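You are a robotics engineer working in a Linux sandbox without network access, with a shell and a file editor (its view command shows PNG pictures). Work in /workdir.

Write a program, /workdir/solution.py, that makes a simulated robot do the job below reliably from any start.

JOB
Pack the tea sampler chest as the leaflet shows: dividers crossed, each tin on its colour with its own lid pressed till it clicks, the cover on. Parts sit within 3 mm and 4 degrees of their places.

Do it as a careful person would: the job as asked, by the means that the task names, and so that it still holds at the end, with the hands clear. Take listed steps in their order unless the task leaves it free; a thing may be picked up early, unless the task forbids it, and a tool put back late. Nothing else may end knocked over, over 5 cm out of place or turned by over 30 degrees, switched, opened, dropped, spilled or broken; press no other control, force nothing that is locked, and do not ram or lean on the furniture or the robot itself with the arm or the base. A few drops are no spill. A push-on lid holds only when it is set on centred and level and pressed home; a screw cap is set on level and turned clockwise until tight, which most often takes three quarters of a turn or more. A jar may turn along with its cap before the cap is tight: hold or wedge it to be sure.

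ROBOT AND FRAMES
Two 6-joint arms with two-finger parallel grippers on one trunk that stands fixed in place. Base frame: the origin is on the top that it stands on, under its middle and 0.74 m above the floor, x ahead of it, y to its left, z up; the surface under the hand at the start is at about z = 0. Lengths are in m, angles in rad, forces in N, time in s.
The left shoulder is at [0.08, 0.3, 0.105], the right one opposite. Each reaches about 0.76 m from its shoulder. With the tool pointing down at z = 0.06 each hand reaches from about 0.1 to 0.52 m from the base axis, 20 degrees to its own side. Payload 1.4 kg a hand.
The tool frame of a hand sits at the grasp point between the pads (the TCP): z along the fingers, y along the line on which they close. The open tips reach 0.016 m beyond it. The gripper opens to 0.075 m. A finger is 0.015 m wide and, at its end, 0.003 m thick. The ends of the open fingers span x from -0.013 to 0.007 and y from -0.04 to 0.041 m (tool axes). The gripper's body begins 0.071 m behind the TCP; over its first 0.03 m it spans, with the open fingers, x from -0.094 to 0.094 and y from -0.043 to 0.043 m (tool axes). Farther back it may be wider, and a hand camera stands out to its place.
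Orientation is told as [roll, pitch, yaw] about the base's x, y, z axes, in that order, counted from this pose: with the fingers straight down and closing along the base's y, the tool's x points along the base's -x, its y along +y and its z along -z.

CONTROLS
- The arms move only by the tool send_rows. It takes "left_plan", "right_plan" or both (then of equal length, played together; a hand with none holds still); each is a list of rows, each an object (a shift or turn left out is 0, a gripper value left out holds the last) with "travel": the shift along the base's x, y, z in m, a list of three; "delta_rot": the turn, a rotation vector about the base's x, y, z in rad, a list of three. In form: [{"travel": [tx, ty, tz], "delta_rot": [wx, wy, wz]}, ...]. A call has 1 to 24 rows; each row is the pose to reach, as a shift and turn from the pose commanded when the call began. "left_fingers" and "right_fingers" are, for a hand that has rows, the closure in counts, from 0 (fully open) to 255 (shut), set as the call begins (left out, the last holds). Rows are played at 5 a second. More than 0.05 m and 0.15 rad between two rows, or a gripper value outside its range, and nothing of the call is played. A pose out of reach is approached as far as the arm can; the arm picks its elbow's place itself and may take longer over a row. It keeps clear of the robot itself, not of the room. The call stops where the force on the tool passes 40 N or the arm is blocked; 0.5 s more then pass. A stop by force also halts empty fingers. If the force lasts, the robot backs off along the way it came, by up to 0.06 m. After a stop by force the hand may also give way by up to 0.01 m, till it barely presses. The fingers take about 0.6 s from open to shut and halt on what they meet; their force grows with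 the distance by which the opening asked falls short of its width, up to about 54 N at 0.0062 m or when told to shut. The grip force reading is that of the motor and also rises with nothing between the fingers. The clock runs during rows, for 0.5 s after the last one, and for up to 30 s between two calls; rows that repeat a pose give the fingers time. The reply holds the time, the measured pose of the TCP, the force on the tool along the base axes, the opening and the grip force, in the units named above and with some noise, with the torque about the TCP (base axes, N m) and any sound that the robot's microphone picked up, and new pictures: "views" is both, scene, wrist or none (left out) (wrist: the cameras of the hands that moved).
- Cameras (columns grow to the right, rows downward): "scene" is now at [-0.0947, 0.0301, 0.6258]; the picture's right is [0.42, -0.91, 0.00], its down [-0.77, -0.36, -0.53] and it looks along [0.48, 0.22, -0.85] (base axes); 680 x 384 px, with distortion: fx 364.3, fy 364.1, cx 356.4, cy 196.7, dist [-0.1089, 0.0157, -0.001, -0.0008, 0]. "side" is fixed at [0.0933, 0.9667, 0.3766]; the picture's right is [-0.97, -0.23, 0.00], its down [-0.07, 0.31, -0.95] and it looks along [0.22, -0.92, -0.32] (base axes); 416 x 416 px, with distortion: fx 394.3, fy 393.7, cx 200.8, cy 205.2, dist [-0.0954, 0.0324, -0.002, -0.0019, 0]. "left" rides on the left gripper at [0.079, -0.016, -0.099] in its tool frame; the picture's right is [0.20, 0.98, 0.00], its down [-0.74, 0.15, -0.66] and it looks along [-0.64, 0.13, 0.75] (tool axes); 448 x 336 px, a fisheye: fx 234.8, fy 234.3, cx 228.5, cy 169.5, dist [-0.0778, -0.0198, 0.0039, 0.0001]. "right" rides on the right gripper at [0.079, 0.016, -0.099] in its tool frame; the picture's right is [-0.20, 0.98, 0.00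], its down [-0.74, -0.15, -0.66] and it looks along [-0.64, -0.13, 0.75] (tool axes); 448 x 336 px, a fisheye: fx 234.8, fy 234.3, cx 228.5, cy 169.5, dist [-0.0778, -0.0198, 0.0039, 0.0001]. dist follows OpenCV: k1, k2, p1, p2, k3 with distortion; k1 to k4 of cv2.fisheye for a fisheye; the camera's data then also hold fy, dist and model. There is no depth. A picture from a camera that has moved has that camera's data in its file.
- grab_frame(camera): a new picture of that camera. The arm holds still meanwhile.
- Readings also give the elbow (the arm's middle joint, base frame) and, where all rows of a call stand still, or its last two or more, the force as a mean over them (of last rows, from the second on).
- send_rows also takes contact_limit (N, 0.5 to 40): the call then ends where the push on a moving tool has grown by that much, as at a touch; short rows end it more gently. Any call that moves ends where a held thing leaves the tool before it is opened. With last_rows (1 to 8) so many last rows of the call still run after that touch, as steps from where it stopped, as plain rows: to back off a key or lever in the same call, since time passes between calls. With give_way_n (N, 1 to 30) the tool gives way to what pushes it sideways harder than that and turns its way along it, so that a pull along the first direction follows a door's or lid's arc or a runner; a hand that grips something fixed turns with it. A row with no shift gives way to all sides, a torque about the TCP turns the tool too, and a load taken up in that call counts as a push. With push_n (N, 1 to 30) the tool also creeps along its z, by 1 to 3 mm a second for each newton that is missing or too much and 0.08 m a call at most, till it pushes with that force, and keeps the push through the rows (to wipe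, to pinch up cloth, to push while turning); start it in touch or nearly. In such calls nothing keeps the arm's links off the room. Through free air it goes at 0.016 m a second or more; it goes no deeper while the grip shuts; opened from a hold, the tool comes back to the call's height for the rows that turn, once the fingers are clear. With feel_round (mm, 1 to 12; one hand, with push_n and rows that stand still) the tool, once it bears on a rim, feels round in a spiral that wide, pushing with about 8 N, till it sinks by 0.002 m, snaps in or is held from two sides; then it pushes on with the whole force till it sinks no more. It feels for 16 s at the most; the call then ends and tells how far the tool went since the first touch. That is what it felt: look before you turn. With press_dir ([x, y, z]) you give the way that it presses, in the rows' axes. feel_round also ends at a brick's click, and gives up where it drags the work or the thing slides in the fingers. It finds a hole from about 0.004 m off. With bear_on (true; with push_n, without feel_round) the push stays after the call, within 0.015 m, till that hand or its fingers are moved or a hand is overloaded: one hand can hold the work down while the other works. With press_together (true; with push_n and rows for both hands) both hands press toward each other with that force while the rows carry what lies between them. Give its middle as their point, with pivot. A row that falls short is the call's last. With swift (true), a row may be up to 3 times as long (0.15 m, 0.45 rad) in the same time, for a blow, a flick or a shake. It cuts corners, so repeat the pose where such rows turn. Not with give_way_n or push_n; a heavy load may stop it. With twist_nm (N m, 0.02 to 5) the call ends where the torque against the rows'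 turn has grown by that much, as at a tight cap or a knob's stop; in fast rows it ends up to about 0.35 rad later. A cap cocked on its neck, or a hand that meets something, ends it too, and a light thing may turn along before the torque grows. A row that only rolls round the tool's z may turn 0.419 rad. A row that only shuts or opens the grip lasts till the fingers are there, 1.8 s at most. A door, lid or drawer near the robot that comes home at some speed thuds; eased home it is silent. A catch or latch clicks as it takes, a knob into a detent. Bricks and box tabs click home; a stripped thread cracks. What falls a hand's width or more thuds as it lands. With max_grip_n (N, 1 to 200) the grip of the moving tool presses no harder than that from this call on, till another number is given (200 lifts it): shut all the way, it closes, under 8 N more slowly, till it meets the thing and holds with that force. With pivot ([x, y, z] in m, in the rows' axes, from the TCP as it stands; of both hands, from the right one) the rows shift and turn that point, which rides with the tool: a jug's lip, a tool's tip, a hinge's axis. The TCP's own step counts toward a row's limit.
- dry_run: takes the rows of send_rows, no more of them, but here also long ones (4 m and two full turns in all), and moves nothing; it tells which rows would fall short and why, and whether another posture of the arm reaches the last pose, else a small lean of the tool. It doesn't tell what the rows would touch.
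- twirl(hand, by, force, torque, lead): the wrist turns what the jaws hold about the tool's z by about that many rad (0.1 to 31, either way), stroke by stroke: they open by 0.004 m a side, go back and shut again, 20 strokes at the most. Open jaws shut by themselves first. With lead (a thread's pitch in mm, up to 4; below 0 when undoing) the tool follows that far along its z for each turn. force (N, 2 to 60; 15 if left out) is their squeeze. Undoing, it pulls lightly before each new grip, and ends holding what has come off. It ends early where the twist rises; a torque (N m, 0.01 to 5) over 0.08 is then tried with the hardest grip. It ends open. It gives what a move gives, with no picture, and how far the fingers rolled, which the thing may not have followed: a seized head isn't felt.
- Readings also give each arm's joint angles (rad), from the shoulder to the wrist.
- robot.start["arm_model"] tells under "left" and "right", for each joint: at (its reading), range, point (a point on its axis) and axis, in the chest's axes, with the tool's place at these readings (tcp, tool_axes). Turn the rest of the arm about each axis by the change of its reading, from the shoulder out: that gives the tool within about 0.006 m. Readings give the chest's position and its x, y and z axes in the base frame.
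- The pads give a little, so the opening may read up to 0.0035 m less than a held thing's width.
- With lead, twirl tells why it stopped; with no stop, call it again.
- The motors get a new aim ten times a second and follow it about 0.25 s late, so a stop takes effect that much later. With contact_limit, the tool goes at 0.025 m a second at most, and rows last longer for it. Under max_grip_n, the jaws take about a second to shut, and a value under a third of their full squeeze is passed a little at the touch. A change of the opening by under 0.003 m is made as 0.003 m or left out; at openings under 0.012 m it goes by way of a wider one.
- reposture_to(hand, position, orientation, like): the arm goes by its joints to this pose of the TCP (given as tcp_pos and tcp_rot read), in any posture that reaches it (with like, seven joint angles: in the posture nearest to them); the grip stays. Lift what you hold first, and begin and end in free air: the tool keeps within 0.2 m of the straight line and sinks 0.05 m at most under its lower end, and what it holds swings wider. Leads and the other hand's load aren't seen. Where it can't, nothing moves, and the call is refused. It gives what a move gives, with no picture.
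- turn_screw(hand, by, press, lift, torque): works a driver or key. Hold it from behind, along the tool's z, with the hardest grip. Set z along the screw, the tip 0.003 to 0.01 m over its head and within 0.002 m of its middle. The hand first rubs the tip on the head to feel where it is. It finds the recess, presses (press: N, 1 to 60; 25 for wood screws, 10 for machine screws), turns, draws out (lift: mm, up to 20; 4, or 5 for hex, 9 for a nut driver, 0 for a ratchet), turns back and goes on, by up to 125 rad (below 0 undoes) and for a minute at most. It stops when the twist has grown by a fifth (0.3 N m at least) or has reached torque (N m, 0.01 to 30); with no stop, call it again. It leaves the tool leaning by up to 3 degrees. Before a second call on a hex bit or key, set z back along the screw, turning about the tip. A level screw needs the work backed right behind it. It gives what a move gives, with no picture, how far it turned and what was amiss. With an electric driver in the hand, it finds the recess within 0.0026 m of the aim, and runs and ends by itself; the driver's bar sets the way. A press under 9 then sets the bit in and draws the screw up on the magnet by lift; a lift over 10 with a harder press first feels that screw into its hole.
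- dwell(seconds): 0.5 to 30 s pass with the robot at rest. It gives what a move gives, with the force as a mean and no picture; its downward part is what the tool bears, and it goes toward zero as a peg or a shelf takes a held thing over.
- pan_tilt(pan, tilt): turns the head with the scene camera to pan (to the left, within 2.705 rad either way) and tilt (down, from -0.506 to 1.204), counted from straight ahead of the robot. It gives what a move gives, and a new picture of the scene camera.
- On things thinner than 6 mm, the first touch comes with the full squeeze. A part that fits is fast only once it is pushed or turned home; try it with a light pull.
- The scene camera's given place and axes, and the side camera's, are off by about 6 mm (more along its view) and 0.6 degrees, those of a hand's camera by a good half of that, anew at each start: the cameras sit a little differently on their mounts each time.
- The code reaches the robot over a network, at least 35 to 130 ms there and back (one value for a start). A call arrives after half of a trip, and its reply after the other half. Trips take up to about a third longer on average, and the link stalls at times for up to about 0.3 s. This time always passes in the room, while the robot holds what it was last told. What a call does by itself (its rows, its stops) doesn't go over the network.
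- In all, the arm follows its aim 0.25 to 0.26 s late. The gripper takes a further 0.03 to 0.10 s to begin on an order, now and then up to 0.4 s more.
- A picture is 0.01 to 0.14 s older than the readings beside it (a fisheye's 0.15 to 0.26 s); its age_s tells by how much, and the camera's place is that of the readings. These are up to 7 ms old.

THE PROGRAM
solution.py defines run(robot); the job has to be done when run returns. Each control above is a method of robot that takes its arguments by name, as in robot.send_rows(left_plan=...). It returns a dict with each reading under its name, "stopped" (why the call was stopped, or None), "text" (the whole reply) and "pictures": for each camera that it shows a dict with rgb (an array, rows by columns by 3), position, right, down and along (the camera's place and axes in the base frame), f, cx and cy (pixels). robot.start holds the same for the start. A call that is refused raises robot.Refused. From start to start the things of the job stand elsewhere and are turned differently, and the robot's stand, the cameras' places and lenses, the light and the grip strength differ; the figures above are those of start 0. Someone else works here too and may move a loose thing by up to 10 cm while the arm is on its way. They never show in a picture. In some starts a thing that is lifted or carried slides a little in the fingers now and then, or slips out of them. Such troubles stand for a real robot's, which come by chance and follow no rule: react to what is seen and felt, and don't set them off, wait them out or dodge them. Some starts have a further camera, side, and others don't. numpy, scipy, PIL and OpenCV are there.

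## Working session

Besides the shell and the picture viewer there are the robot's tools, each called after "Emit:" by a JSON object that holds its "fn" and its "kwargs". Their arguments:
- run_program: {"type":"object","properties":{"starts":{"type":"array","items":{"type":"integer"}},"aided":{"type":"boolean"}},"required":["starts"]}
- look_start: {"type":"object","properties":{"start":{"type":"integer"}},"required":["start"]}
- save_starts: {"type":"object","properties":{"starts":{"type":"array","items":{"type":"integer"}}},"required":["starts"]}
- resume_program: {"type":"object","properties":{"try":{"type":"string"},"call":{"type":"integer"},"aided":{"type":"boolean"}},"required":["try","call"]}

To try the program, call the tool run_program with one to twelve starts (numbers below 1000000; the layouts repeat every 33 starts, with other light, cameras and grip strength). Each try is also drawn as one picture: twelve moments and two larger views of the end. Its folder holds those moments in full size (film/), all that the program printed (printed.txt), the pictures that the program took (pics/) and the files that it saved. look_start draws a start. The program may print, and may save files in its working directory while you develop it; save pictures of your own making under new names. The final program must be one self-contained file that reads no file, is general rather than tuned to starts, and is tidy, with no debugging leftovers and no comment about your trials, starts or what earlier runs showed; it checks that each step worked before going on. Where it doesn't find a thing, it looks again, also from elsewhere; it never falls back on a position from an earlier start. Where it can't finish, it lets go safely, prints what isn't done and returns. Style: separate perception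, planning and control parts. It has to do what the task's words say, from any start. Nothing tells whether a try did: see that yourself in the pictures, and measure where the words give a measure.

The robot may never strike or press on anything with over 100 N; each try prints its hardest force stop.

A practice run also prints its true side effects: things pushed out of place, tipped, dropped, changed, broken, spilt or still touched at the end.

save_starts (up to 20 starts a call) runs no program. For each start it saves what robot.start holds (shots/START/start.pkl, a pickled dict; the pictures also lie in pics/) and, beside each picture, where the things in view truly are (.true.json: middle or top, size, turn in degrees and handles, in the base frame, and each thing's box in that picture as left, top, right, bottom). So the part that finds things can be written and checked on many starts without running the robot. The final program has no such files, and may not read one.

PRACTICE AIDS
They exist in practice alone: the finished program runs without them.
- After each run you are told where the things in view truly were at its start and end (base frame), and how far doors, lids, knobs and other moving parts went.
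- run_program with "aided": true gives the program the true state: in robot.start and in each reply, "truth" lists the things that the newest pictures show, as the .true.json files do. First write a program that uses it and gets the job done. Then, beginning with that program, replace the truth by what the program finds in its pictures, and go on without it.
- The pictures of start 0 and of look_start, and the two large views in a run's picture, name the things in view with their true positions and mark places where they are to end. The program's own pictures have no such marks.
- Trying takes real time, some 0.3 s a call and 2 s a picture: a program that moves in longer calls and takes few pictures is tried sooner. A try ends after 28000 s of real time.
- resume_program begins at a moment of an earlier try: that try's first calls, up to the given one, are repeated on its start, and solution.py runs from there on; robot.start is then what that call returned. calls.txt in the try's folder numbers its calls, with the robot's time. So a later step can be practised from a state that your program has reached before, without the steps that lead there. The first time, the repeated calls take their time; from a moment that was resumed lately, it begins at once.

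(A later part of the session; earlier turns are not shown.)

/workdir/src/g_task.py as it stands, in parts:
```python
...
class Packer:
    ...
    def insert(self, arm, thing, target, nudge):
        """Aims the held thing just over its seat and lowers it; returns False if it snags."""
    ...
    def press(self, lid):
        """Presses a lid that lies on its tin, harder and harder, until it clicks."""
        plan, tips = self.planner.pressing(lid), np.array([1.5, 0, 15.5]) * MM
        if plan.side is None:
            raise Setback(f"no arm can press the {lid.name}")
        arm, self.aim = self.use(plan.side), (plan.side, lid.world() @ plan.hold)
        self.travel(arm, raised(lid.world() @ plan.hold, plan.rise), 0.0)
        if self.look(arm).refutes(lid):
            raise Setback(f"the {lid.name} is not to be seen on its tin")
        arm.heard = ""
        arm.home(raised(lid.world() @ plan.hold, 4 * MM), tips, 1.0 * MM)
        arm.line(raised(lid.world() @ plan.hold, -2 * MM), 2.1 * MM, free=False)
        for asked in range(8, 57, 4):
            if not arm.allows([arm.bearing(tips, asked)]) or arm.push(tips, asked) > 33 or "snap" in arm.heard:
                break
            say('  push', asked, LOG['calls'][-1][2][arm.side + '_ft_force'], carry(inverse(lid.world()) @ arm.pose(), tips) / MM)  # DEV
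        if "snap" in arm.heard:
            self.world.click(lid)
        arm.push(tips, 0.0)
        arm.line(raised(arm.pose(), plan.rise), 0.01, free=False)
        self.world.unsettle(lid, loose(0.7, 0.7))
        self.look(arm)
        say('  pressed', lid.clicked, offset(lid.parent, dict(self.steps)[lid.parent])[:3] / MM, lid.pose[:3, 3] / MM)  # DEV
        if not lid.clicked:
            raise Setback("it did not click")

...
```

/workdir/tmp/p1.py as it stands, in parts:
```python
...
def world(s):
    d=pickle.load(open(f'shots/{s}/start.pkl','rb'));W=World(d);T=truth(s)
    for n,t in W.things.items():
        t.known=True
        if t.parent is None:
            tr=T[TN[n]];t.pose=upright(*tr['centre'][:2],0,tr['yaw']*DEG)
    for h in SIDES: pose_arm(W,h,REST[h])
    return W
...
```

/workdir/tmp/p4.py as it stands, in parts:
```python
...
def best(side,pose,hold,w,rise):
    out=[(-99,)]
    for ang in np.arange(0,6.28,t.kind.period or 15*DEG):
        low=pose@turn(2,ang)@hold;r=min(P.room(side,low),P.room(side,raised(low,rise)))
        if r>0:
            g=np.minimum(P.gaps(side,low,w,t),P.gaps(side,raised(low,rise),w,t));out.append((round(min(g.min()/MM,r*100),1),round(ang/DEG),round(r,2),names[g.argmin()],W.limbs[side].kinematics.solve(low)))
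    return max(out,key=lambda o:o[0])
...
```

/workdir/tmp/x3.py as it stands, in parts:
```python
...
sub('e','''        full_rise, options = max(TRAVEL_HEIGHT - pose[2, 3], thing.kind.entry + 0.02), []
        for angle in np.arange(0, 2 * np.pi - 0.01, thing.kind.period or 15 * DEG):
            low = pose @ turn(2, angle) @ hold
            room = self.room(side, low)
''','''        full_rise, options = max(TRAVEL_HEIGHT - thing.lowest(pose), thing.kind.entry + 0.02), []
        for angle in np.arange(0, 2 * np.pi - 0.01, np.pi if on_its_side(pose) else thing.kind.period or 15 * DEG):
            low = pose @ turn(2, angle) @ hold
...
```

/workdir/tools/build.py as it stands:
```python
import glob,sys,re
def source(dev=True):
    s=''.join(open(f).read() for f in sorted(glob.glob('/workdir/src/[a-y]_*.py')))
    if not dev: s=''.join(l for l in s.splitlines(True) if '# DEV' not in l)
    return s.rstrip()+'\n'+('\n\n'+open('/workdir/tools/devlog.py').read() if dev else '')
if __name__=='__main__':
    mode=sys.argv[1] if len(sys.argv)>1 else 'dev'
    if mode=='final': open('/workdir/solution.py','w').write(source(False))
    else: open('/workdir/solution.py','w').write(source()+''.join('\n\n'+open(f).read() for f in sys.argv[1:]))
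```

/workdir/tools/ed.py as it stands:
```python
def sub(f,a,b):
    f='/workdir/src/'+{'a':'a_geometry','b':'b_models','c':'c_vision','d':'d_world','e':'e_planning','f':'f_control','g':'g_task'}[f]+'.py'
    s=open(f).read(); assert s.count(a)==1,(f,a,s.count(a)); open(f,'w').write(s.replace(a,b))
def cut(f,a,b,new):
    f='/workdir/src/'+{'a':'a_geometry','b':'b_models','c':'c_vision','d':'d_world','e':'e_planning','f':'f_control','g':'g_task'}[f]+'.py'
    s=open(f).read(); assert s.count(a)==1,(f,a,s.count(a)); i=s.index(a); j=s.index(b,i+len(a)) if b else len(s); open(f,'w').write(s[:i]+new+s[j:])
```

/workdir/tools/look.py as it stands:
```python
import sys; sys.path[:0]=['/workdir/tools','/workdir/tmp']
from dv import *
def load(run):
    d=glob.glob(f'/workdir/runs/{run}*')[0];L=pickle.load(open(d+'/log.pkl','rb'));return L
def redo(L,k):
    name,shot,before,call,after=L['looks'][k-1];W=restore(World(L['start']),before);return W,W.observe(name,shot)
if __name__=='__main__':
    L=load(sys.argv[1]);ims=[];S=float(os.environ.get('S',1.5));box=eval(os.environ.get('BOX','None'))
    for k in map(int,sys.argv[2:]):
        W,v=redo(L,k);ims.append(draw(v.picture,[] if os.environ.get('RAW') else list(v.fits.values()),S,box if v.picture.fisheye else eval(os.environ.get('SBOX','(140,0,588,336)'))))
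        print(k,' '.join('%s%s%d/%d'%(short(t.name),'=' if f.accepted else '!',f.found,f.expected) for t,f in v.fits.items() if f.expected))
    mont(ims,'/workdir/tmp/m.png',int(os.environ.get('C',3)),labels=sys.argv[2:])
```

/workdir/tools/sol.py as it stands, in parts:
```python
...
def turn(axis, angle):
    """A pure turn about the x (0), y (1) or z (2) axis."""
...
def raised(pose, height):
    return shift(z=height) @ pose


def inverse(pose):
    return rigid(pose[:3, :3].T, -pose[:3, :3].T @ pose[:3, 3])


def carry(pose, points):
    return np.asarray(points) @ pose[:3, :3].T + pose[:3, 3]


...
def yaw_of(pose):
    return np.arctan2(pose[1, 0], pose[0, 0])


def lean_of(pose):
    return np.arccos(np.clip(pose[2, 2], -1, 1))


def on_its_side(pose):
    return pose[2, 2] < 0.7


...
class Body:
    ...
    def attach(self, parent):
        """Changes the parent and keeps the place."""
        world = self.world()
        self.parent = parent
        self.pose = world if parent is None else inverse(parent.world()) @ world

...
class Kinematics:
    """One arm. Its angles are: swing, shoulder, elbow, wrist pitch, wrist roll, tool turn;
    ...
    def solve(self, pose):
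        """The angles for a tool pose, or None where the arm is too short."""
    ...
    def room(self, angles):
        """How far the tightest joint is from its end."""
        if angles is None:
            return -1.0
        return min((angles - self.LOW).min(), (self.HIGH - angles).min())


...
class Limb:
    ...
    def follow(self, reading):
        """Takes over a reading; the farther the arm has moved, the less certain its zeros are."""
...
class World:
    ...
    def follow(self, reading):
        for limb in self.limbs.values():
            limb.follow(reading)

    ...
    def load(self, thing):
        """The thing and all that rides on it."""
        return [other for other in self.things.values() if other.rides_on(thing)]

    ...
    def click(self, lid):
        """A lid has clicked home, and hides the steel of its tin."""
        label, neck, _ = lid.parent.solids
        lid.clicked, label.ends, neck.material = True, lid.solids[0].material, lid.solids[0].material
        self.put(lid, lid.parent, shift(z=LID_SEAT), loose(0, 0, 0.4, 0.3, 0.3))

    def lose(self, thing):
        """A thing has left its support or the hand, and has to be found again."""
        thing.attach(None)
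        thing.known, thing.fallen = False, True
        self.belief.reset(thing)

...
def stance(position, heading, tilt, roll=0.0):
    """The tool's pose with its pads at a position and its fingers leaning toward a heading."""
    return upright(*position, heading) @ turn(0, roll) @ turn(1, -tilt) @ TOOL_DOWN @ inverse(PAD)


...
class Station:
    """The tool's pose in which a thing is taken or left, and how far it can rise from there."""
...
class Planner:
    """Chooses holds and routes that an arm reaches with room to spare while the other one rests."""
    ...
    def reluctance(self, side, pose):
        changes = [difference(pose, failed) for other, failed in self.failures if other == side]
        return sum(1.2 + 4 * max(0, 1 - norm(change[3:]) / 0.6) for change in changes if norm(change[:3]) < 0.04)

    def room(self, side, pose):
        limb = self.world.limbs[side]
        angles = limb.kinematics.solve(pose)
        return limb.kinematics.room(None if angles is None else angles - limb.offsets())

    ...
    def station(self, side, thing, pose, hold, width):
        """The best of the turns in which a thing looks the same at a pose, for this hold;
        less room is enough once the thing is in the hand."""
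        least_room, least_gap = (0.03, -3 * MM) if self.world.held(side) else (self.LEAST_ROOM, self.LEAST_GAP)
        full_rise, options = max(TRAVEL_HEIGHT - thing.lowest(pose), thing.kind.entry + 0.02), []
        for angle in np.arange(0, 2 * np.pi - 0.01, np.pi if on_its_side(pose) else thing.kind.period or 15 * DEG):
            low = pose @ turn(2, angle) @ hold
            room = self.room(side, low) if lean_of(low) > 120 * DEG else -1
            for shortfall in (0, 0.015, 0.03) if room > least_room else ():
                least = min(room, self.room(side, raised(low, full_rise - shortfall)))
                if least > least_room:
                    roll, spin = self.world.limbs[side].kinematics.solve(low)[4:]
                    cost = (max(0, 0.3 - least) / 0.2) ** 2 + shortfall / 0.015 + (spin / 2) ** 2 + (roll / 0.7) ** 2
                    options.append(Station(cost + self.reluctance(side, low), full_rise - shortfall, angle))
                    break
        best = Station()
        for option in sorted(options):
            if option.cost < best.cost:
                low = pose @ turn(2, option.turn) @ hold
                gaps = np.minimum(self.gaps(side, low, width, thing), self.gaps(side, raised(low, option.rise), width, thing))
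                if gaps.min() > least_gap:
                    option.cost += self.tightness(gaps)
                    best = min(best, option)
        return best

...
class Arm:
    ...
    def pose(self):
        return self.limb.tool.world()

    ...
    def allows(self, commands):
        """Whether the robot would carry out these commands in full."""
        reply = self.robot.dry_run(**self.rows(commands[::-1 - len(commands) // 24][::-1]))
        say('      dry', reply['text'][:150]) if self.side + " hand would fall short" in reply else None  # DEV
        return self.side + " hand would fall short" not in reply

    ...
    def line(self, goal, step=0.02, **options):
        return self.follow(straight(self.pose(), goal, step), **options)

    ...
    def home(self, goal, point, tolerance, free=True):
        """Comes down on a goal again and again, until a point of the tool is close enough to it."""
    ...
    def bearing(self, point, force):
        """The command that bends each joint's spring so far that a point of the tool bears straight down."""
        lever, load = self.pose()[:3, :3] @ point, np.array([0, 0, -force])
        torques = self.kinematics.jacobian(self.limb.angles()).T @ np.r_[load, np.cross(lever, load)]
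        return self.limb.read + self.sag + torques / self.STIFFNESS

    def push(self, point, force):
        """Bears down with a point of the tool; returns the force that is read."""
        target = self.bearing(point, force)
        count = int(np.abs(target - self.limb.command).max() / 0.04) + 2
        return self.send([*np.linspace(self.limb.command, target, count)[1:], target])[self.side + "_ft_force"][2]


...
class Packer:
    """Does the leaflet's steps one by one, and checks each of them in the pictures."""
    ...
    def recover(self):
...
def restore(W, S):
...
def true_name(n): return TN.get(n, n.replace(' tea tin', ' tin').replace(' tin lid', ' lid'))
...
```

Emit:
{"fn": "resume_program", "kwargs": {"try": "027_start49", "call": 268, "aided": true}}

```text
start 49: the program ran to its end; ended at 395 s after 8 calls; force stops 0; side effects: none; picture: runs/028_start49/film.png
truly, at the start (base frame, m): sampler chest middle [0.293, -0.011, 0.021], turned -173.0 degrees; dark divider middle [0.147, 0.216, 0.025], turned -94.0 degrees; pale divider middle [0.198, 0.213, 0.025], turned -94.0 degrees; red tea tin middle [0.344, -0.394, 0.029], turned 76.0 degrees; yellow tea tin middle [0.119, -0.064, 0.029], turned -118.0 degrees; green tea tin middle [0.105, 0.03, 0.029], turned 114.0 degrees; blue tea tin middle [0.549, -0.284, 0.029], turned -130.0 degrees; chest cover middle [0.355, 0.203, 0.035], turned 98.0 degrees; red tin lid middle [0.24, -0.47, 0.008], turned -55.0 degrees; yellow tin lid middle [0.345, -0.261, 0.008], turned -156.0 degrees; green tin lid middle [0.218, -0.238, 0.008], turned -42.0 degrees; blue tin lid middle [0.319, -0.151, 0.008], turned 126.0 degrees; divider block middle [0.172, 0.214, 0.01], turned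 -94.0 degrees; leaflet middle [0.579, -0.008, 0.133], turned -96.0 degrees
truly, at the end (base frame, m): sampler chest middle [0.293, -0.011, 0.021], turned -173.0 degrees; dark divider middle [0.292, -0.011, 0.025], turned -173.0 degrees; pale divider middle [0.293, -0.011, 0.025], turned -83.0 degrees; red tea tin middle [0.329, -0.038, 0.037], turned 113.0 degrees; yellow tea tin middle [0.265, -0.045, 0.037], turned -171.0 degrees; green tea tin middle [0.322, 0.024, 0.037], turned 76.0 degrees; blue tea tin middle [0.257, 0.014, 0.037], turned -108.0 degrees; chest cover middle [0.355, 0.203, 0.035], turned 98.0 degrees; red tin lid middle [0.329, -0.038, 0.063], turned 41.0 degrees; yellow tin lid middle [0.265, -0.045, 0.063], turned -118.0 degrees; green tin lid middle [0.218, -0.238, 0.008], turned -42.0 degrees; blue tin lid middle [0.319, -0.151, 0.008], turned 126.0 degrees; divider block middle [0.174, 0.214, 0.01], turned -94.0 degrees; leaflet middle [0.582, -0.003, 0.133], turned -96.0 degrees
start 385.1 None [0.0, -0.1, 13.0] [('red tin lid', [0.329, -0.038, 0.063], 0, {'foot_top_z': [0.055, 0.07]}), ('yellow tin lid', [0.264, -0.045, 0.063], 2, {'foot_top_z': [0.054, 0.072]})]
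dwell 386.8 snap [0.8, -0.5, 13.0] [('red tin lid', [0.329, -0.038, 0.063], 0, {'foot_top_z': [0.055, 0.07]}), ('yellow tin lid', [0.265, -0.045, 0.062], 0, {'foot_top_z': [0.055, 0.07]})]
dwell 388.4 None [-0.1, 0.6, 14.2] [('red tin lid', [0.329, -0.038, 0.063], 0, {'foot_top_z': [0.055, 0.07]}), ('yellow tin lid', [0.265, -0.045, 0.062], 0, {'foot_top_z': [0.055, 0.07]})]
dwell 390.0 None [0.0, 0.0, 12.7] [('red tin lid', [0.329, -0.038, 0.063], 0, {'foot_top_z': [0.055, 0.07]}), ('yellow tin lid', [0.265, -0.045, 0.062], 0, {'foot_top_z': [0.055, 0.07]})]
push 391.0 None [0.5, 0.4, 16.2] [('red tin lid', [0.329, -0.038, 0.063], 0, {'foot_top_z': [0.055, 0.07]}), ('yellow tin lid', [0.265, -0.045, 0.062], 0, {'foot_top_z': [0.055, 0.07]})]
push 392.0 None [1.1, 1.4, 19.5] [('red tin lid', [0.329, -0.038, 0.063], 0, {'foot_top_z': [0.055, 0.07]}), ('yellow tin lid', [0.265, -0.045, 0.062], 0, {'foot_top_z': [0.055, 0.07]})]
push 393.1 None [-0.2, 0.5, 21.3] [('red tin lid', [0.329, -0.038, 0.063], 0, {'foot_top_z': [0.055, 0.07]}), ('yellow tin lid', [0.265, -0.045, 0.062], 0, {'foot_top_z': [0.055, 0.07]})]
push 394.1 None [0.6, -0.1, 24.0] [('red tin lid', [0.329, -0.038, 0.062], 0, {'foot_top_z': [0.055, 0.07]}), ('yellow tin lid', [0.265, -0.045, 0.062], 0, {'foot_top_z': [0.055, 0.07]})]
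up 395.3 None [-0.5, -0.9, 0.0] [('red tin lid', [0.329, -0.038, 0.063], 0, {'foot_top_z': [0.055, 0.07]}), ('yellow tin lid', [0.265, -0.045, 0.063], 0, {'foot_top_z': [0.055, 0.07]})]
```

```bash
cd /workdir && cat > solution.py <<'E'
import time
def run(robot):
    time.sleep(2.0)
    r = robot.dwell(seconds=0.5); print('after sleep', r['t'], r.get('heard'))
E
```

```text
(no output)
```

Emit:
{"fn": "resume_program", "kwargs": {"try": "027_start49", "call": 268}}

```text
start 49: the program ran to its end; ended at 388 s after 1 calls; force stops 0; side effects: yellow tin lid is still touched; picture: runs/029_start49/film.png
truly, at the start (base frame, m): sampler chest middle [0.293, -0.011, 0.021], turned -173.0 degrees; dark divider middle [0.147, 0.216, 0.025], turned -94.0 degrees; pale divider middle [0.198, 0.213, 0.025], turned -94.0 degrees; red tea tin middle [0.344, -0.394, 0.029], turned 76.0 degrees; yellow tea tin middle [0.119, -0.064, 0.029], turned -118.0 degrees; green tea tin middle [0.105, 0.03, 0.029], turned 114.0 degrees; blue tea tin middle [0.549, -0.284, 0.029], turned -130.0 degrees; chest cover middle [0.355, 0.203, 0.035], turned 98.0 degrees; red tin lid middle [0.24, -0.47, 0.008], turned -55.0 degrees; yellow tin lid middle [0.345, -0.261, 0.008], turned -156.0 degrees; green tin lid middle [0.218, -0.238, 0.008], turned -42.0 degrees; blue tin lid middle [0.319, -0.151, 0.008], turned 126.0 degrees; divider block middle [0.172, 0.214, 0.01], turned -94.0 degrees; leaflet middle [0.579, -0.008, 0.133], turned -96.0 degrees
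truly, at the end (base frame, m): sampler chest middle [0.293, -0.011, 0.021], turned -173.0 degrees; dark divider middle [0.292, -0.011, 0.025], turned -173.0 degrees; pale divider middle [0.293, -0.011, 0.025], turned -83.0 degrees; red tea tin middle [0.329, -0.038, 0.037], turned 113.0 degrees; yellow tea tin middle [0.265, -0.045, 0.037], turned -171.0 degrees; green tea tin middle [0.321, 0.024, 0.037], turned 76.0 degrees; blue tea tin middle [0.257, 0.014, 0.037], turned -108.0 degrees; chest cover middle [0.355, 0.203, 0.035], turned 98.0 degrees; red tin lid middle [0.329, -0.038, 0.063], turned 41.0 degrees; yellow tin lid middle [0.265, -0.045, 0.062], turned -118.0 degrees; green tin lid middle [0.218, -0.238, 0.008], turned -42.0 degrees; blue tin lid middle [0.319, -0.151, 0.008], turned 126.0 degrees; divider block middle [0.174, 0.214, 0.01], turned -94.0 degrees; leaflet middle [0.582, -0.003, 0.133], turned -96.0 degrees
after sleep 388.3 snap
```

```bash
cd /workdir && cat > tmp/x8.py <<'E'
import sys; sys.path.insert(0,'tools')
from ed import *
cut('g','''        arm.heard = ""
        arm.home(raised(lid.world() @ plan.hold, 4 * MM)''','''        arm.push(tips, 0.0)''','''        arm.heard = ""
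        arm.home(raised(lid.world() @ plan.hold, 4 * MM), tips, 1.0 * MM)
        # The reach is asked for beforehand, since a sound that comes during a dry run is not reported.
        most = next((force for force in (40, 32, 24) if arm.allows([arm.bearing(tips, 1.2 * force)])), 0)
        try:
            arm.line(raised(lid.world() @ plan.hold, -2 * MM), 2.1 * MM, free=False)
            for asked in range(8, most + 1, 4):
                if arm.push(tips, asked) > 33 or "snap" in arm.heard:
                    break
                say('  push', asked, LOG['calls'][-1][2][arm.side + '_ft_force'], carry(inverse(lid.world()) @ arm.pose(), tips) / MM)  # DEV
            arm.push(tips, 0.0)
        finally:
            if "snap" in arm.heard:
                self.world.click(lid)
''')
sub('g','''                self.world.click(lid)
        arm.push(tips, 0.0)
''','''                self.world.click(lid)
''')
E
python3 tmp/x8.py; sed -n '/def press/,/# ---- The job/p' src/g_task.py; cat > tmp/p8.py <<'E'
from p1 import *
W=world(20);P=Planner(W)
for name,side in (('cover','right'),('cover','left'),('pale divider','left'),('pale divider','right'),('dark divider','left')):
    t=W.things[name];K=W.limbs[side].kinematics; p=t.world()[:3,3]; x,y,_=p-K.base; print(name,side,'r %.3f'%np.hypot(x,y),'dir %.0f'%(np.arctan2(y,x)/DEG),'yaw %.0f'%(yaw_of(t.world())/DEG))
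for z in (.028,.06,.08,.145):
  out=[]
  for tilt in (30,40,45,50,55,60,70,80,90):
    K=Kinematics('left');best=[0,0]
    for r in np.arange(.4,.9,.002):
        q=K.solve(stance(K.base+[r,0,z],0,tilt*DEG))
        if K.room(q)>0: best[0]=r
        if K.room(q)>0.06: best[1]=r;qq=q
    out.append('%d:%.3f/%.3f'%(tilt,*best))
  print(z,*out,qq)
E
python3 tmp/p8.py; python3 - <<'E'
import pickle
d=pickle.load(open('/workdir/shots/20/start.pkl','rb'))
for j in d['arm_model']['left']['joints'] if 'joints' in d['arm_model']['left'] else [d['arm_model']['left']]: print(j)
E
```

```text
    def press(self, lid):
        """Presses a lid that lies on its tin, harder and harder, until it clicks."""
        plan, tips = self.planner.pressing(lid), np.array([1.5, 0, 15.5]) * MM
        if plan.side is None:
            raise Setback(f"no arm can press the {lid.name}")
        arm, self.aim = self.use(plan.side), (plan.side, lid.world() @ plan.hold)
        self.travel(arm, raised(lid.world() @ plan.hold, plan.rise), 0.0)
        if self.look(arm).refutes(lid):
            raise Setback(f"the {lid.name} is not to be seen on its tin")
        arm.heard = ""
        arm.home(raised(lid.world() @ plan.hold, 4 * MM), tips, 1.0 * MM)
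        # The reach is asked for beforehand, since a sound that comes during a dry run is not reported.
        most = next((force for force in (40, 32, 24) if arm.allows([arm.bearing(tips, 1.2 * force)])), 0)
        try:
            arm.line(raised(lid.world() @ plan.hold, -2 * MM), 2.1 * MM, free=False)
            for asked in range(8, most + 1, 4):
                if arm.push(tips, asked) > 33 or "snap" in arm.heard:
                    break
                say('  push', asked, LOG['calls'][-1][2][arm.side + '_ft_force'], carry(inverse(lid.world()) @ arm.pose(), tips) / MM)  # DEV
            arm.push(tips, 0.0)
        finally:
            if "snap" in arm.heard:
                self.world.click(lid)
        arm.line(raised(arm.pose(), plan.rise), 0.01, free=False)
        self.world.unsettle(lid, loose(0.7, 0.7))
        self.look(arm)
        say('  pressed', lid.clicked, offset(lid.parent, dict(self.steps)[lid.parent])[:3] / MM, lid.pose[:3, 3] / MM)  # DEV
        if not lid.clicked:
            raise Setback("it did not click")

    # ---- The job ----
cover right r 0.735 dir 16 yaw -158
cover left r 0.814 dir -30 yaw -158
pale divider left r 0.690 dir -15 yaw -175
pale divider right r 0.787 dir 32 yaw -175
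dark divider left r 0.674 dir -11 yaw -175
0.028 30:0.592/0.590 40:0.638/0.636 45:0.660/0.658 50:0.682/0.680 55:0.702/0.700 60:0.720/0.718 70:0.752/0.750 80:0.774/0.772 90:0.784/0.782 [ 0.    1.48 -1.01 -2.04 -0.    0.  ]
0.06 30:0.580/0.578 40:0.628/0.626 45:0.652/0.648 50:0.674/0.672 55:0.694/0.692 60:0.714/0.712 70:0.748/0.746 80:0.772/0.770 90:0.786/0.784 [ 0.    1.43 -1.04 -1.96 -0.    0.  ]
0.08 30:0.570/0.568 40:0.620/0.618 45:0.644/0.642 50:0.666/0.664 55:0.688/0.686 60:0.708/0.706 70:0.744/0.742 80:0.770/0.768 90:0.784/0.782 [ 0.    1.37 -1.   -1.94 -0.    0.  ]
0.145 30:0.534/0.532 40:0.588/0.584 45:0.612/0.610 50:0.638/0.636 55:0.662/0.660 60:0.686/0.684 70:0.726/0.724 80:0.756/0.754 90:0.778/0.776 [ 0.    1.25 -1.02 -1.8  -0.    0.  ]
{'at': [0.00838, 0.43389, 0.0, 1.31231, 1.40586, 1.56347, 0.00977], 'range': [[-2.58309, 3.01942], [-1.53589, 2.05949], [0.0, 0.0], [0.03491, 3.05433], [-1.53589, 1.53589], [0.03491, 3.10669], [-2.05949, 2.05949]], 'point': [[0.06, 0.3, -0.0409], [0.08, 0.2998, 0.0], [0.08, 0.2998, 0.0], [0.191, 0.2989, 0.2396], [0.4427, 0.2967, 0.2559], [0.4814, 0.2964, 0.1815], [0.4415, 0.2965, 0.1466]], 'axis': [[0.0, 0.0, -1.0], [0.0084, 1.0, 0.0], [0.0, 0.0, 0.0], [0.0084, 1.0, 0.0], [0.0084, 1.0, 0.0], [0.9999, -0.0084, -0.0105], [0.0106, 0.0072, 0.9999]], 'slides': [False, False, False, False, False, False, False], 'tcp': [0.3962, 0.2955, 0.0161], 'tool_axes': [[-0.9999, -0.0013, 0.0106], [-0.0014, 1.0, -0.0072], [-0.0106, -0.0072, -0.9999]]}
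```

View /workdir/runs/027_start53/film.png

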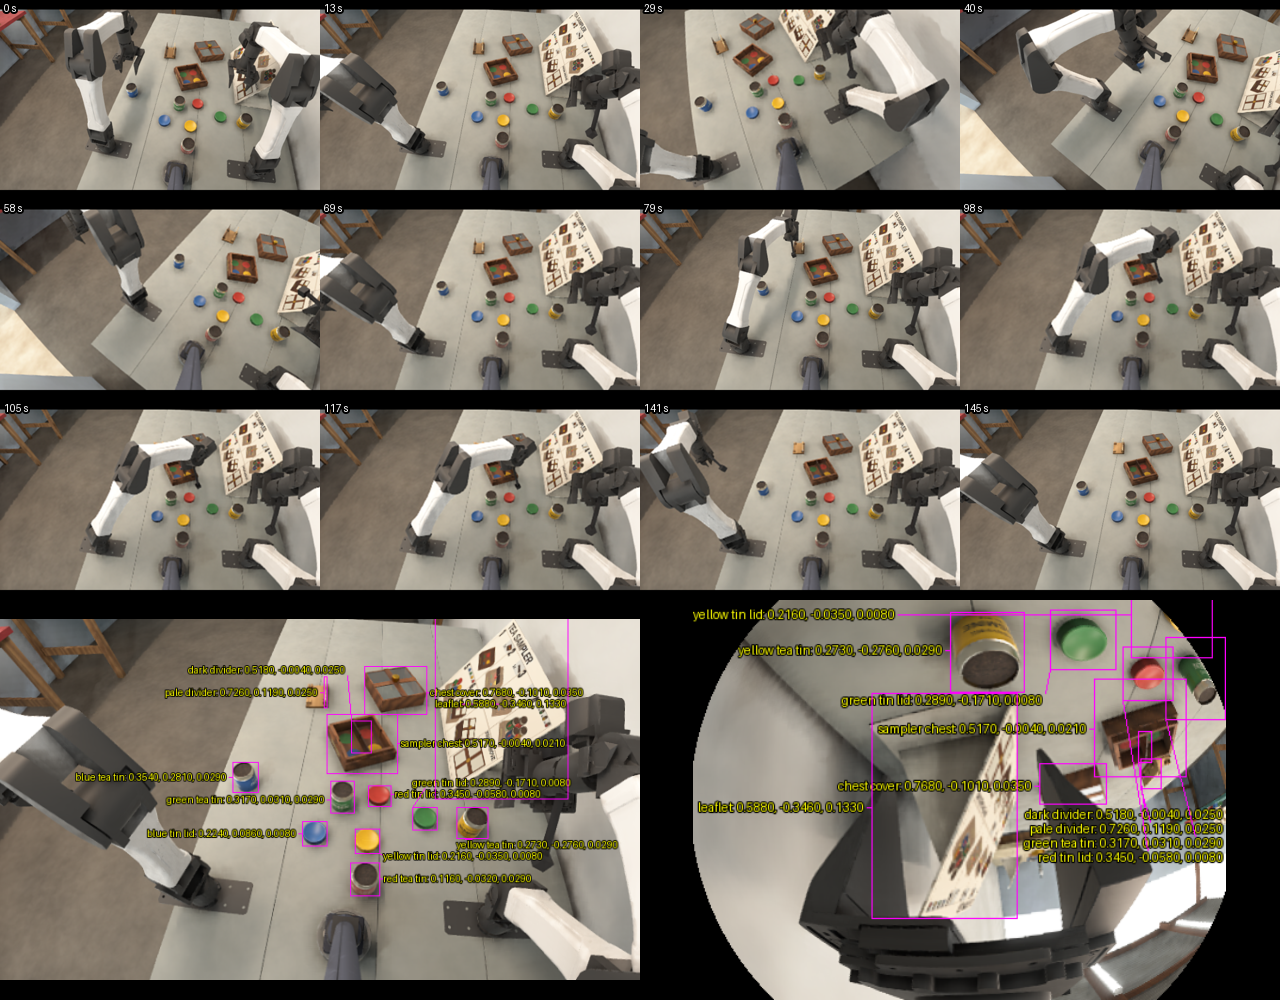

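```bash
cd /workdir && sed -i 's/# The reach is asked for beforehand, since a sound that comes during a dry run is not reported./# No dry runs while it presses: their replies carry no sounds./' src/g_task.py && cat > tmp/e12.py <<'E'
import sys; sys.path[:0]=['/workdir/tools']
from look import *
def tr(r):
    t=r.get('truth') or []; t=t if isinstance(t,list) else t.get('things',[])
    return {true_name(x['name']):x for x in t}
n=0
for d in sorted(glob.glob('/workdir/runs/%s/log.pkl'%sys.argv[1])):
    L=pickle.load(open(d,'rb')); n+=1
    for i,(nm,kw,r) in enumerate(L['calls']):
        if 'left the tool' in r['text']:
            side='left' if 'left_plan' in kw else 'right'
            g=max(j for j in range(i) if L['calls'][j][1].get(side+'_fingers')==255)
            sb=[l for l in L['lines'] if 'SETBACK' in l and l.startswith('[%d/'%(i+1))]
            name=sb[0].split('The ')[1].split(' stopped')[0] if sb and 'The ' in sb[0] else '?'
            p0=np.array(L['calls'][g][2][side+'_tcp_pos']); p1=np.array(r[side+'_tcp_pos'])
            later=[tr(c[2]).get(name) for c in L['calls'][i+1:i+12]]; later=[x for x in later if x]
            before=[tr(c[2]).get(name) for c in L['calls'][:g+1]]; before=[x for x in before if x]
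            print(d[14:25],i+1,name,side,'dt %.1f'%(r['t']-L['calls'][g][2]['t']),'moved',((p1-p0)/MM).round(),'->',(later[-1]['centre'],later[-1].get('tilt'),((np.array(later[-1]['centre'])-before[-1]['centre'])/MM).round()) if later and before else '')
print(n)
E
python3 tmp/e12.py '0*'
```

```text
Traceback (most recent call last):
  File "/workdir/tmp/e12.py", line 9, in <module>
    for i,(nm,kw,r) in enumerate(L['calls']):
                                 ~^^^^^^^^^
TypeError: list indices must be integers or slices, not str
```

```bash
cd /workdir && python3 tmp/e12.py '02[0-7]*'; python3 tmp/e12.py '01[5-9]*' 2>&1 | tail
```

```text
020_start12 195 ? right dt 1.7 moved [-1. -0. 57.] -> 
023_start44 142 green tin right dt 5.8 moved [ 76. 135.  81.] -> ([0.25, -0.221, 0.027], 90, array([67., 38., -2.]))
025_start40 173 green tin right dt 5.5 moved [  4. 117.  93.] -> ([0.383, -0.176, 0.027], 90, array([ -1., -11.,  -2.]))
025_start46 164 blue tin right dt 2.0 moved [ 1.  0. 75.] -> ([0.485, -0.171, 0.027], 90, array([ 28., -50.,  -2.]))
026_start40 173 blue tin right dt 2.5 moved [-0.  0. 82.] -> ([0.263, -0.164, 0.027], 90, array([-10.,  70.,  -2.]))
026_start40 348 blue tin left dt 1.5 moved [-0. -0. 51.] -> ([0.274, -0.004, 0.029], 180, array([-11.,  -2.,   0.]))
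026_start46 16 dark divider left dt 2.1 moved [-0.  0. 77.] -> ([0.219, 0.354, 0.025], 0, array([-1.,  4.,  0.]))
026_start74 108 yellow tin left dt 2.8 moved [ 1. -1. 84.] -> ([0.282, 0.059, 0.027], 90, array([46., 28., -2.]))
026_start74 157 yellow tin left dt 7.3 moved [-22. -19.  87.] -> ([0.179, 0.01, 0.027], 90, array([-56.,  -8.,   0.]))
027_start62 385 cover left dt 2.3 moved [-1.  1. 78.] -> ([0.38, 0.275, 0.035], 0, array([-12., -10.,   0.]))
027_start62 400 cover left dt 1.5 moved [-1. -0. 44.] -> ([0.374, 0.275, 0.035], 0, array([-6.,  0.,  0.]))
66
019_start3/ 210 ? right dt 1.7 moved [-1.  0. 55.] -> 
019_start7/ 213 ? left dt 2.4 moved [ 1.  1. 85.] -> 
12
```

```bash
cd /workdir && cat > tools/slip.py <<'E'
def _run(robot):
    import glob
    run, call, name, side = SLIP
    L = pickle.load(open(glob.glob('/workdir/runs/%s*' % run)[0] + '/log.pkl', 'rb'))
    P = Packer(robot); restore(P.world, [l for l in L['looks'] if l[3] <= call][-1][4]); P.world.follow(robot.start)
    P.world.limbs[side].command = P.world.limbs[side].read
    t = P.world.things[name]; t.attach(None); P.world.lose(t)
    P.recover(); P.see = (lambda see: lambda reply, cams: see(reply, cams) if reply is not robot.start else None)(P.see)
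    P.steps = P.steps[:[s[0] for s in P.steps].index(t) + 1]
    P.run()
E
cat > tools/mk.sh <<'E'
#!/bin/bash
# mk.sh RUN CALL THING SIDE
echo "SLIP = ('$1', $2, '$3', '$4')" > /workdir/tmp/slipargs.py
cd /workdir; python3 tools/build.py tmp/slipargs.py tools/slip.py
E
chmod +x tools/mk.sh; tools/mk.sh 026_start40 173 "blue tin" right
```

```text
(no output)
```

Emit:
{"fn": "resume_program", "kwargs": {"try": "026_start40", "call": 173, "aided": true}}

```text
start 40: the program ran to its end; ended at 349 s after 63 calls; force stops 0; side effects: none; picture: runs/030_start40/film.png
truly, at the start (base frame, m): sampler chest middle [0.328, 0.217, 0.021], turned -6.0 degrees; dark divider middle [0.159, 0.408, 0.025], turned -104.0 degrees; pale divider middle [0.209, 0.395, 0.025], turned -104.0 degrees; red tea tin middle [0.538, -0.073, 0.029], turned -53.0 degrees; yellow tea tin middle [0.136, 0.217, 0.029], turned 36.0 degrees; green tea tin middle [0.384, -0.165, 0.029], turned 143.0 degrees; blue tea tin middle [0.273, -0.235, 0.029], turned 41.0 degrees; chest cover middle [0.339, 0.422, 0.035], turned -79.0 degrees; red tin lid middle [0.123, 0.084, 0.008], turned -123.0 degrees; yellow tin lid middle [0.126, -0.038, 0.008], turned 150.0 degrees; green tin lid middle [0.254, -0.091, 0.008], turned -89.0 degrees; blue tin lid middle [0.41, 0.006, 0.008], turned 63.0 degrees; leaflet middle [0.562, 0.283, 0.133], turned -87.0 degrees; divider block middle [0.184, 0.401, 0.01], turned -104.0 degrees
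truly, at the end (base frame, m): sampler chest middle [0.327, 0.217, 0.021], turned -6.0 degrees; dark divider middle [0.327, 0.217, 0.025], turned 174.0 degrees; pale divider middle [0.328, 0.217, 0.025], turned 84.0 degrees; red tea tin middle [0.299, 0.251, 0.037], turned -30.0 degrees; yellow tea tin middle [0.364, 0.244, 0.037], turned 44.0 degrees; green tea tin middle [0.291, 0.19, 0.037], turned -164.0 degrees; blue tea tin middle [0.357, 0.184, 0.037], turned -38.0 degrees; chest cover middle [0.339, 0.422, 0.035], turned -79.0 degrees; red tin lid middle [0.123, 0.084, 0.008], turned -123.0 degrees; yellow tin lid middle [0.126, -0.038, 0.008], turned 150.0 degrees; green tin lid middle [0.254, -0.091, 0.008], turned -89.0 degrees; blue tin lid middle [0.41, 0.006, 0.008], turned 63.0 degrees; divider block middle [0.181, 0.401, 0.01], turned -104.0 degrees
tins off r 241.6 y 368.3 g 283.3 b 184.9
calls 62 looks 22 cpu 8 t 349.1
```

```bash
cd /workdir && tools/mk.sh 026_start74 157 "yellow tin" left
```

```text
(no output)
```

Emit:
{"fn": "resume_program", "kwargs": {"try": "026_start74", "call": 157, "aided": true}}

```text
start 74: the program ran to its end; ended at 400 s after 95 calls; force stops 0; side effects: none; picture: runs/031_start74/film.png
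truly, at the start (base frame, m): sampler chest middle [0.317, 0.211, 0.021], turned -89.0 degrees; dark divider middle [0.229, 0.446, 0.025], turned -91.0 degrees; pale divider middle [0.281, 0.445, 0.025], turned -91.0 degrees; red tea tin middle [0.048, -0.102, 0.029], turned -59.0 degrees; yellow tea tin middle [0.236, 0.031, 0.029], turned -7.0 degrees; green tea tin middle [0.154, 0.315, 0.029], turned 64.0 degrees; blue tea tin middle [0.34, -0.273, 0.029], turned -21.0 degrees; chest cover middle [0.401, 0.44, 0.035], turned 100.0 degrees; red tin lid middle [0.445, -0.153, 0.008], turned 119.0 degrees; yellow tin lid middle [0.259, -0.086, 0.008], turned -106.0 degrees; green tin lid middle [0.346, 0.012, 0.008], turned 175.0 degrees; blue tin lid middle [0.458, 0.258, 0.008], turned 102.0 degrees; divider block middle [0.255, 0.445, 0.01], turned -91.0 degrees; leaflet middle [0.627, 0.248, 0.133], turned -89.0 degrees
truly, at the end (base frame, m): sampler chest middle [0.318, 0.211, 0.021], turned -89.0 degrees; dark divider middle [0.317, 0.212, 0.025], turned 92.0 degrees; pale divider middle [0.317, 0.211, 0.025], turned -178.0 degrees; red tea tin middle [0.347, 0.244, 0.037], turned 32.0 degrees; yellow tea tin middle [0.348, 0.179, 0.037], turned 1.0 degrees; green tea tin middle [0.154, 0.315, 0.029], turned 64.0 degrees; blue tea tin middle [0.34, -0.273, 0.029], turned -21.0 degrees; chest cover middle [0.401, 0.44, 0.035], turned 100.0 degrees; red tin lid middle [0.445, -0.153, 0.008], turned 119.0 degrees; yellow tin lid middle [0.259, -0.086, 0.008], turned -106.0 degrees; green tin lid middle [0.346, 0.012, 0.008], turned 175.0 degrees; blue tin lid middle [0.458, 0.258, 0.008], turned 102.0 degrees; divider block middle [0.251, 0.445, 0.01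], turned -90.0 degrees
tins off r 408.9 y 279.8 g 238.7 b 188.2
calls 94 looks 32 cpu 14 t 399.4
```

```bash
cd /workdir && tools/mk.sh 025_start46 164 "blue tin" right
```

```text
(no output)
```

Emit:
{"fn": "resume_program", "kwargs": {"try": "025_start46", "call": 164, "aided": true}}

```text
start 46: the program ran to its end; ended at 255 s after 4 calls; force stops 0; side effects: none; picture: runs/032_start46/film.png
truly, at the start (base frame, m): sampler chest middle [0.339, 0.162, 0.021], turned -86.0 degrees; dark divider middle [0.22, 0.35, 0.025], turned -96.0 degrees; pale divider middle [0.271, 0.344, 0.025], turned -96.0 degrees; red tea tin middle [0.066, -0.11, 0.029], turned -148.0 degrees; yellow tea tin middle [0.286, -0.033, 0.029], turned -24.0 degrees; green tea tin middle [0.186, 0.172, 0.029], turned -121.0 degrees; blue tea tin middle [0.457, -0.12, 0.029], turned -12.0 degrees; chest cover middle [0.401, 0.362, 0.035], turned -100.0 degrees; red tin lid middle [0.177, 0.075, 0.008], turned 163.0 degrees; yellow tin lid middle [0.275, -0.155, 0.008], turned 170.0 degrees; green tin lid middle [0.259, -0.252, 0.008], turned -65.0 degrees; blue tin lid middle [0.451, -0.012, 0.008], turned -89.0 degrees; divider block middle [0.246, 0.347, 0.01], turned -96.0 degrees; leaflet middle [0.612, 0.227, 0.133], turned -90.0 degrees
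truly, at the end (base frame, m): sampler chest middle [0.339, 0.162, 0.021], turned -86.0 degrees; dark divider middle [0.339, 0.163, 0.025], turned 94.0 degrees; pale divider middle [0.339, 0.162, 0.025], turned -175.0 degrees; red tea tin middle [0.368, 0.197, 0.037], turned -54.0 degrees; yellow tea tin middle [0.373, 0.132, 0.037], turned -20.0 degrees; green tea tin middle [0.306, 0.193, 0.037], turned -117.0 degrees; blue tea tin middle [0.485, -0.171, 0.027], turned 13.0 degrees; chest cover middle [0.401, 0.362, 0.035], turned -100.0 degrees; red tin lid middle [0.177, 0.075, 0.008], turned 163.0 degrees; yellow tin lid middle [0.275, -0.155, 0.008], turned 170.0 degrees; green tin lid middle [0.259, -0.252, 0.008], turned -65.0 degrees; blue tin lid middle [0.451, -0.012, 0.008], turned -89.0 degrees; divider block middle [0.241, 0.348, 0.01], turned -95.0 degrees
The blue tin: no arm can move it.
The blue tin: no arm can move it.
The blue tin: no arm can move it.
The blue tin: no arm can move it.
The blue tin: no arm can move it.
The blue tin: no arm can move it.
The blue tin: no arm can move it.
The blue tin: no arm can move it.
The blue tin: no arm can move it.
The blue tin: no arm can move it.
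Not done: the blue tin.
tins off r 226.0 y 302.4 g 447.0 b 197.7
calls 3 looks 1 cpu 11 t 244.9
```

```bash
cd /workdir && tools/mk.sh 025_start40 173 "green tin" right
```

```text
(no output)
```

Emit:
{"fn": "resume_program", "kwargs": {"try": "025_start40", "call": 173, "aided": true}}

```text
start 40: the program ran to its end; ended at 364 s after 67 calls; force stops 0; side effects: none; picture: runs/033_start40/film.png
truly, at the start (base frame, m): sampler chest middle [0.328, 0.217, 0.021], turned -6.0 degrees; dark divider middle [0.159, 0.408, 0.025], turned -104.0 degrees; pale divider middle [0.209, 0.395, 0.025], turned -104.0 degrees; red tea tin middle [0.538, -0.073, 0.029], turned -53.0 degrees; yellow tea tin middle [0.136, 0.217, 0.029], turned 36.0 degrees; green tea tin middle [0.384, -0.165, 0.029], turned 143.0 degrees; blue tea tin middle [0.273, -0.235, 0.029], turned 41.0 degrees; chest cover middle [0.339, 0.422, 0.035], turned -79.0 degrees; red tin lid middle [0.123, 0.084, 0.008], turned -123.0 degrees; yellow tin lid middle [0.126, -0.038, 0.008], turned 150.0 degrees; green tin lid middle [0.254, -0.091, 0.008], turned -89.0 degrees; blue tin lid middle [0.41, 0.006, 0.008], turned 63.0 degrees; leaflet middle [0.562, 0.283, 0.133], turned -87.0 degrees; divider block middle [0.184, 0.401, 0.01], turned -104.0 degrees
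truly, at the end (base frame, m): sampler chest middle [0.328, 0.217, 0.021], turned -6.0 degrees; dark divider middle [0.328, 0.217, 0.025], turned 174.0 degrees; pale divider middle [0.328, 0.217, 0.025], turned 84.0 degrees; red tea tin middle [0.298, 0.25, 0.037], turned -3.0 degrees; yellow tea tin middle [0.364, 0.244, 0.037], turned 44.0 degrees; green tea tin middle [0.293, 0.191, 0.037], turned -50.0 degrees; blue tea tin middle [0.273, -0.235, 0.029], turned 41.0 degrees; chest cover middle [0.339, 0.422, 0.035], turned -79.0 degrees; red tin lid middle [0.123, 0.084, 0.008], turned -123.0 degrees; yellow tin lid middle [0.126, -0.038, 0.008], turned 150.0 degrees; green tin lid middle [0.254, -0.091, 0.008], turned -89.0 degrees; blue tin lid middle [0.41, 0.006, 0.008], turned 63.0 degrees; divider block middle [0.18, 0.401, 0.01], turned -104.0 degrees
tins off r 242.4 y 369.0 g 283.4 b 184.7
calls 66 looks 22 cpu 9 t 363.7
```

```bash
cd /workdir && cat > tmp/x9.py <<'E'
import sys; sys.path.insert(0,'tools')
from ed import *
sub('e','''        for angle in np.arange(0, 2 * np.pi - 0.01, np.pi if on_its_side(pose) else thing.kind.period or 15 * DEG):
            low = pose @ turn(2, angle) @ hold
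            room = self.room(side, low) if lean_of(low) > 120 * DEG else -1
''','''        for angle in np.arange(0, 2 * np.pi - 0.01, thing.kind.period or 15 * DEG):
            low = pose @ turn(2, angle) @ hold
            slant = abs(low[2, 1])
            room = self.room(side, low) if lean_of(low) > 120 * DEG and slant < 0.55 else -1
''')
sub('e','''                    options.append(Station(cost + self.reluctance(side, low), full_rise - shortfall, angle))
''','''                    cost += (slant / 0.3) ** 2 + self.reluctance(side, low)
                    options.append(Station(cost, full_rise - shortfall, angle))
''')
E
python3 tmp/x9.py; (python3 tmp/p6.py 2 6 7 9 10 11 12 13 14 15 16 > tmp/o1.txt & python3 tmp/p6.py 3 17 18 19 21 22 23 24 25 26 27 > tmp/o2.txt; wait; cat tmp/o1.txt tmp/o2.txt);  tools/mk.sh 025_start46 164 "blue tin" right
```

```text
6 3s [ 0.16 -0.18] -147 R 21>15/2 | R 45>45/2
6 1s [ 0.34 -0.2 ] -160 R 45>45/2
6 9s [ 0.26 -0.04] -28 R 5>5/2 | R 45>45/2
7 3s [ 0.41 -0.19] -39 L 45>45/1 | R 38>55/5
7 14s [0.14 0.23] 99 R 38>35/4 | L 45>45/3
7 10s [0.17 0.3 ] 70 L 16>5/5 | R 45>45/2
9 1s [ 0.47 -0.1 ] 65 L 52>45/7
9 10s [ 0.21 -0.12] 6 L 21>15/2 | R 45>45/3
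9 1s [ 0.42 -0.1 ] 41 L 52>45/8
10 1s [ 0.16 -0.11] -58 R 45>45/4
10 2s [ 0.36 -0.05] 143 L 45>45/3
10 10s [0.33 0.05] 33 L 45>55/10
11 2s [0.13 0.02] -115 R 47>45/3
11 5s [0.17 0.15] -18 L 15>15/1 | R 45>45/2
11 2s [ 0.19 -0.2 ] 90 R 38>55/8
12 1s [ 0.48 -0.16] 167 R 45>45/2
12 5s [ 0.47 -0.02] -73 L 29>25/1 | R 45>45/2
12 1s [ 0.5  -0.16] -73 R 38>55/5
13 5s [0.19 0.22] -19 L 5>16/2 | R 45>45/2
13 1s [ 0.43 -0.11] -48 R 38>55/7
13 3s [0.17 0.14] -21 L 15>15/1 | R 38>55/5
14 2s [ 0.28 -0.09] 147 L 52>45/7
14 2s [ 0.35 -0.17] 97 L 45>45/3
14 2s [ 0.3  -0.04] 61 L 35>55/4
15 6s [0.19 0.11] 172 L 45>45/2
15 2s [0.18 0.12] 43 L 45>45/6
15 5s [ 0.56 -0.14] 17 R 38>35/3 | L 45>45/4
16 4s [ 0.1  -0.12] 38 L 38>55/5
16 10s [ 0.55 -0.26] 77 R 38>35/2 | L 45>45/3
16 1s [ 0.37 -0.41] -142 R 45>45/5
17 4s [ 0.42 -0.15] -24 R 15>15/2 | R 45>45/2
17 2s [0.15 0.16] -139 R 45>45/5
17 3s [ 0.43 -0.16] 86 L 47>45/5
18 1s [0.46 0.12] 71 L 47>45/5
18 1s [ 0.5  -0.15] -67 R 38>55/5
18 4s [ 0.2  -0.05] 75 L 15>15/1 | L 45>45/3
19 1s [ 0.42 -0.05] -105 R 45>45/3
19 4s [ 0.14 -0.12] 119 L 15>21/3 | R 45>45/3
19 4s [ 0.08 -0.12] 93 L 29>25/2 | R 45>45/3
21 3s [ 0.47 -0.07] -38 L 35>35/0 | R 45>45/4
21 2s [ 0.24 -0.14] 134 L 45>45/2
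21 4s [0.15 0.12] 91 L 47>45/5
22 2s [0.07 0.07] -47 R 47>45/6
22 20s [0.08 0.05] 129 R 29>25/4 | L 45>45/2
22 2s [ 0.19 -0.15] 167 R 45>45/4
23 2s [ 0.45 -0.07] 74 L 47>45/4
23 6s [ 0.38 -0.1 ] 8 R 15>21/1 | L 38>55/4
23 1s [ 0.48 -0.22] -135 R 45>45/3
24 1s [0.44 0.09] -173 R 45>45/3
24 1s [0.17 0.08] -40 R 45>45/2
24 11s [0.16 0.28] 88 NONE
25 1s [ 0.46 -0.41] 113 R 45>45/3
25 1s [ 0.33 -0.33] -86 R 38>55/5
25 11s [ 0.41 -0.18] -21 R 15>15/0 | L 45>45/4
26 4s [ 0.41 -0.35] 5 R 35>35/1 | L 45>45/2
26 1s [ 0.49 -0.16] -109 R 45>45/4
26 5s [ 0.34 -0.4 ] -58 R 25>29/2 | L 45>45/3
27 1s [ 0.29 -0.03] -135 R 45>45/3
27 12s [ 0.23 -0.21] 13 L 30>5/4 | R 45>45/3
27 2s [0.38 0.08] -117 R 45>45/2
```

Emit:
{"fn": "resume_program", "kwargs": {"try": "025_start46", "call": 164, "aided": true}}

```text
start 46: the program ran to its end; ended at 377 s after 88 calls; force stops 0; side effects: none; picture: runs/034_start46/film.png
truly, at the start (base frame, m): sampler chest middle [0.339, 0.162, 0.021], turned -86.0 degrees; dark divider middle [0.22, 0.35, 0.025], turned -96.0 degrees; pale divider middle [0.271, 0.344, 0.025], turned -96.0 degrees; red tea tin middle [0.066, -0.11, 0.029], turned -148.0 degrees; yellow tea tin middle [0.286, -0.033, 0.029], turned -24.0 degrees; green tea tin middle [0.186, 0.172, 0.029], turned -121.0 degrees; blue tea tin middle [0.457, -0.12, 0.029], turned -12.0 degrees; chest cover middle [0.401, 0.362, 0.035], turned -100.0 degrees; red tin lid middle [0.177, 0.075, 0.008], turned 163.0 degrees; yellow tin lid middle [0.275, -0.155, 0.008], turned 170.0 degrees; green tin lid middle [0.259, -0.252, 0.008], turned -65.0 degrees; blue tin lid middle [0.451, -0.012, 0.008], turned -89.0 degrees; divider block middle [0.246, 0.347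, 0.01], turned -96.0 degrees; leaflet middle [0.612, 0.227, 0.133], turned -90.0 degrees
truly, at the end (base frame, m): sampler chest middle [0.339, 0.162, 0.021], turned -86.0 degrees; dark divider middle [0.339, 0.163, 0.025], turned 94.0 degrees; pale divider middle [0.339, 0.162, 0.025], turned -175.0 degrees; red tea tin middle [0.368, 0.197, 0.037], turned -54.0 degrees; yellow tea tin middle [0.373, 0.132, 0.037], turned -20.0 degrees; green tea tin middle [0.306, 0.193, 0.037], turned -117.0 degrees; blue tea tin middle [0.312, 0.128, 0.037], turned 141.0 degrees; chest cover middle [0.401, 0.362, 0.035], turned -100.0 degrees; red tin lid middle [0.177, 0.075, 0.008], turned 163.0 degrees; yellow tin lid middle [0.275, -0.155, 0.008], turned 170.0 degrees; green tin lid middle [0.259, -0.252, 0.008], turned -65.0 degrees; blue tin lid middle [0.451, -0.012, 0.008], turned -89.0 degrees; divider block middle [0.241, 0.348, 0.01], turned -95.0 degrees
The blue tin: stopped in row 5 (right hand): the held thing left the tool; the commanded pose is now the measured one.
tins off r 226.0 y 302.4 g 447.0 b 197.7
calls 87 looks 28 cpu 12 t 377.1
```

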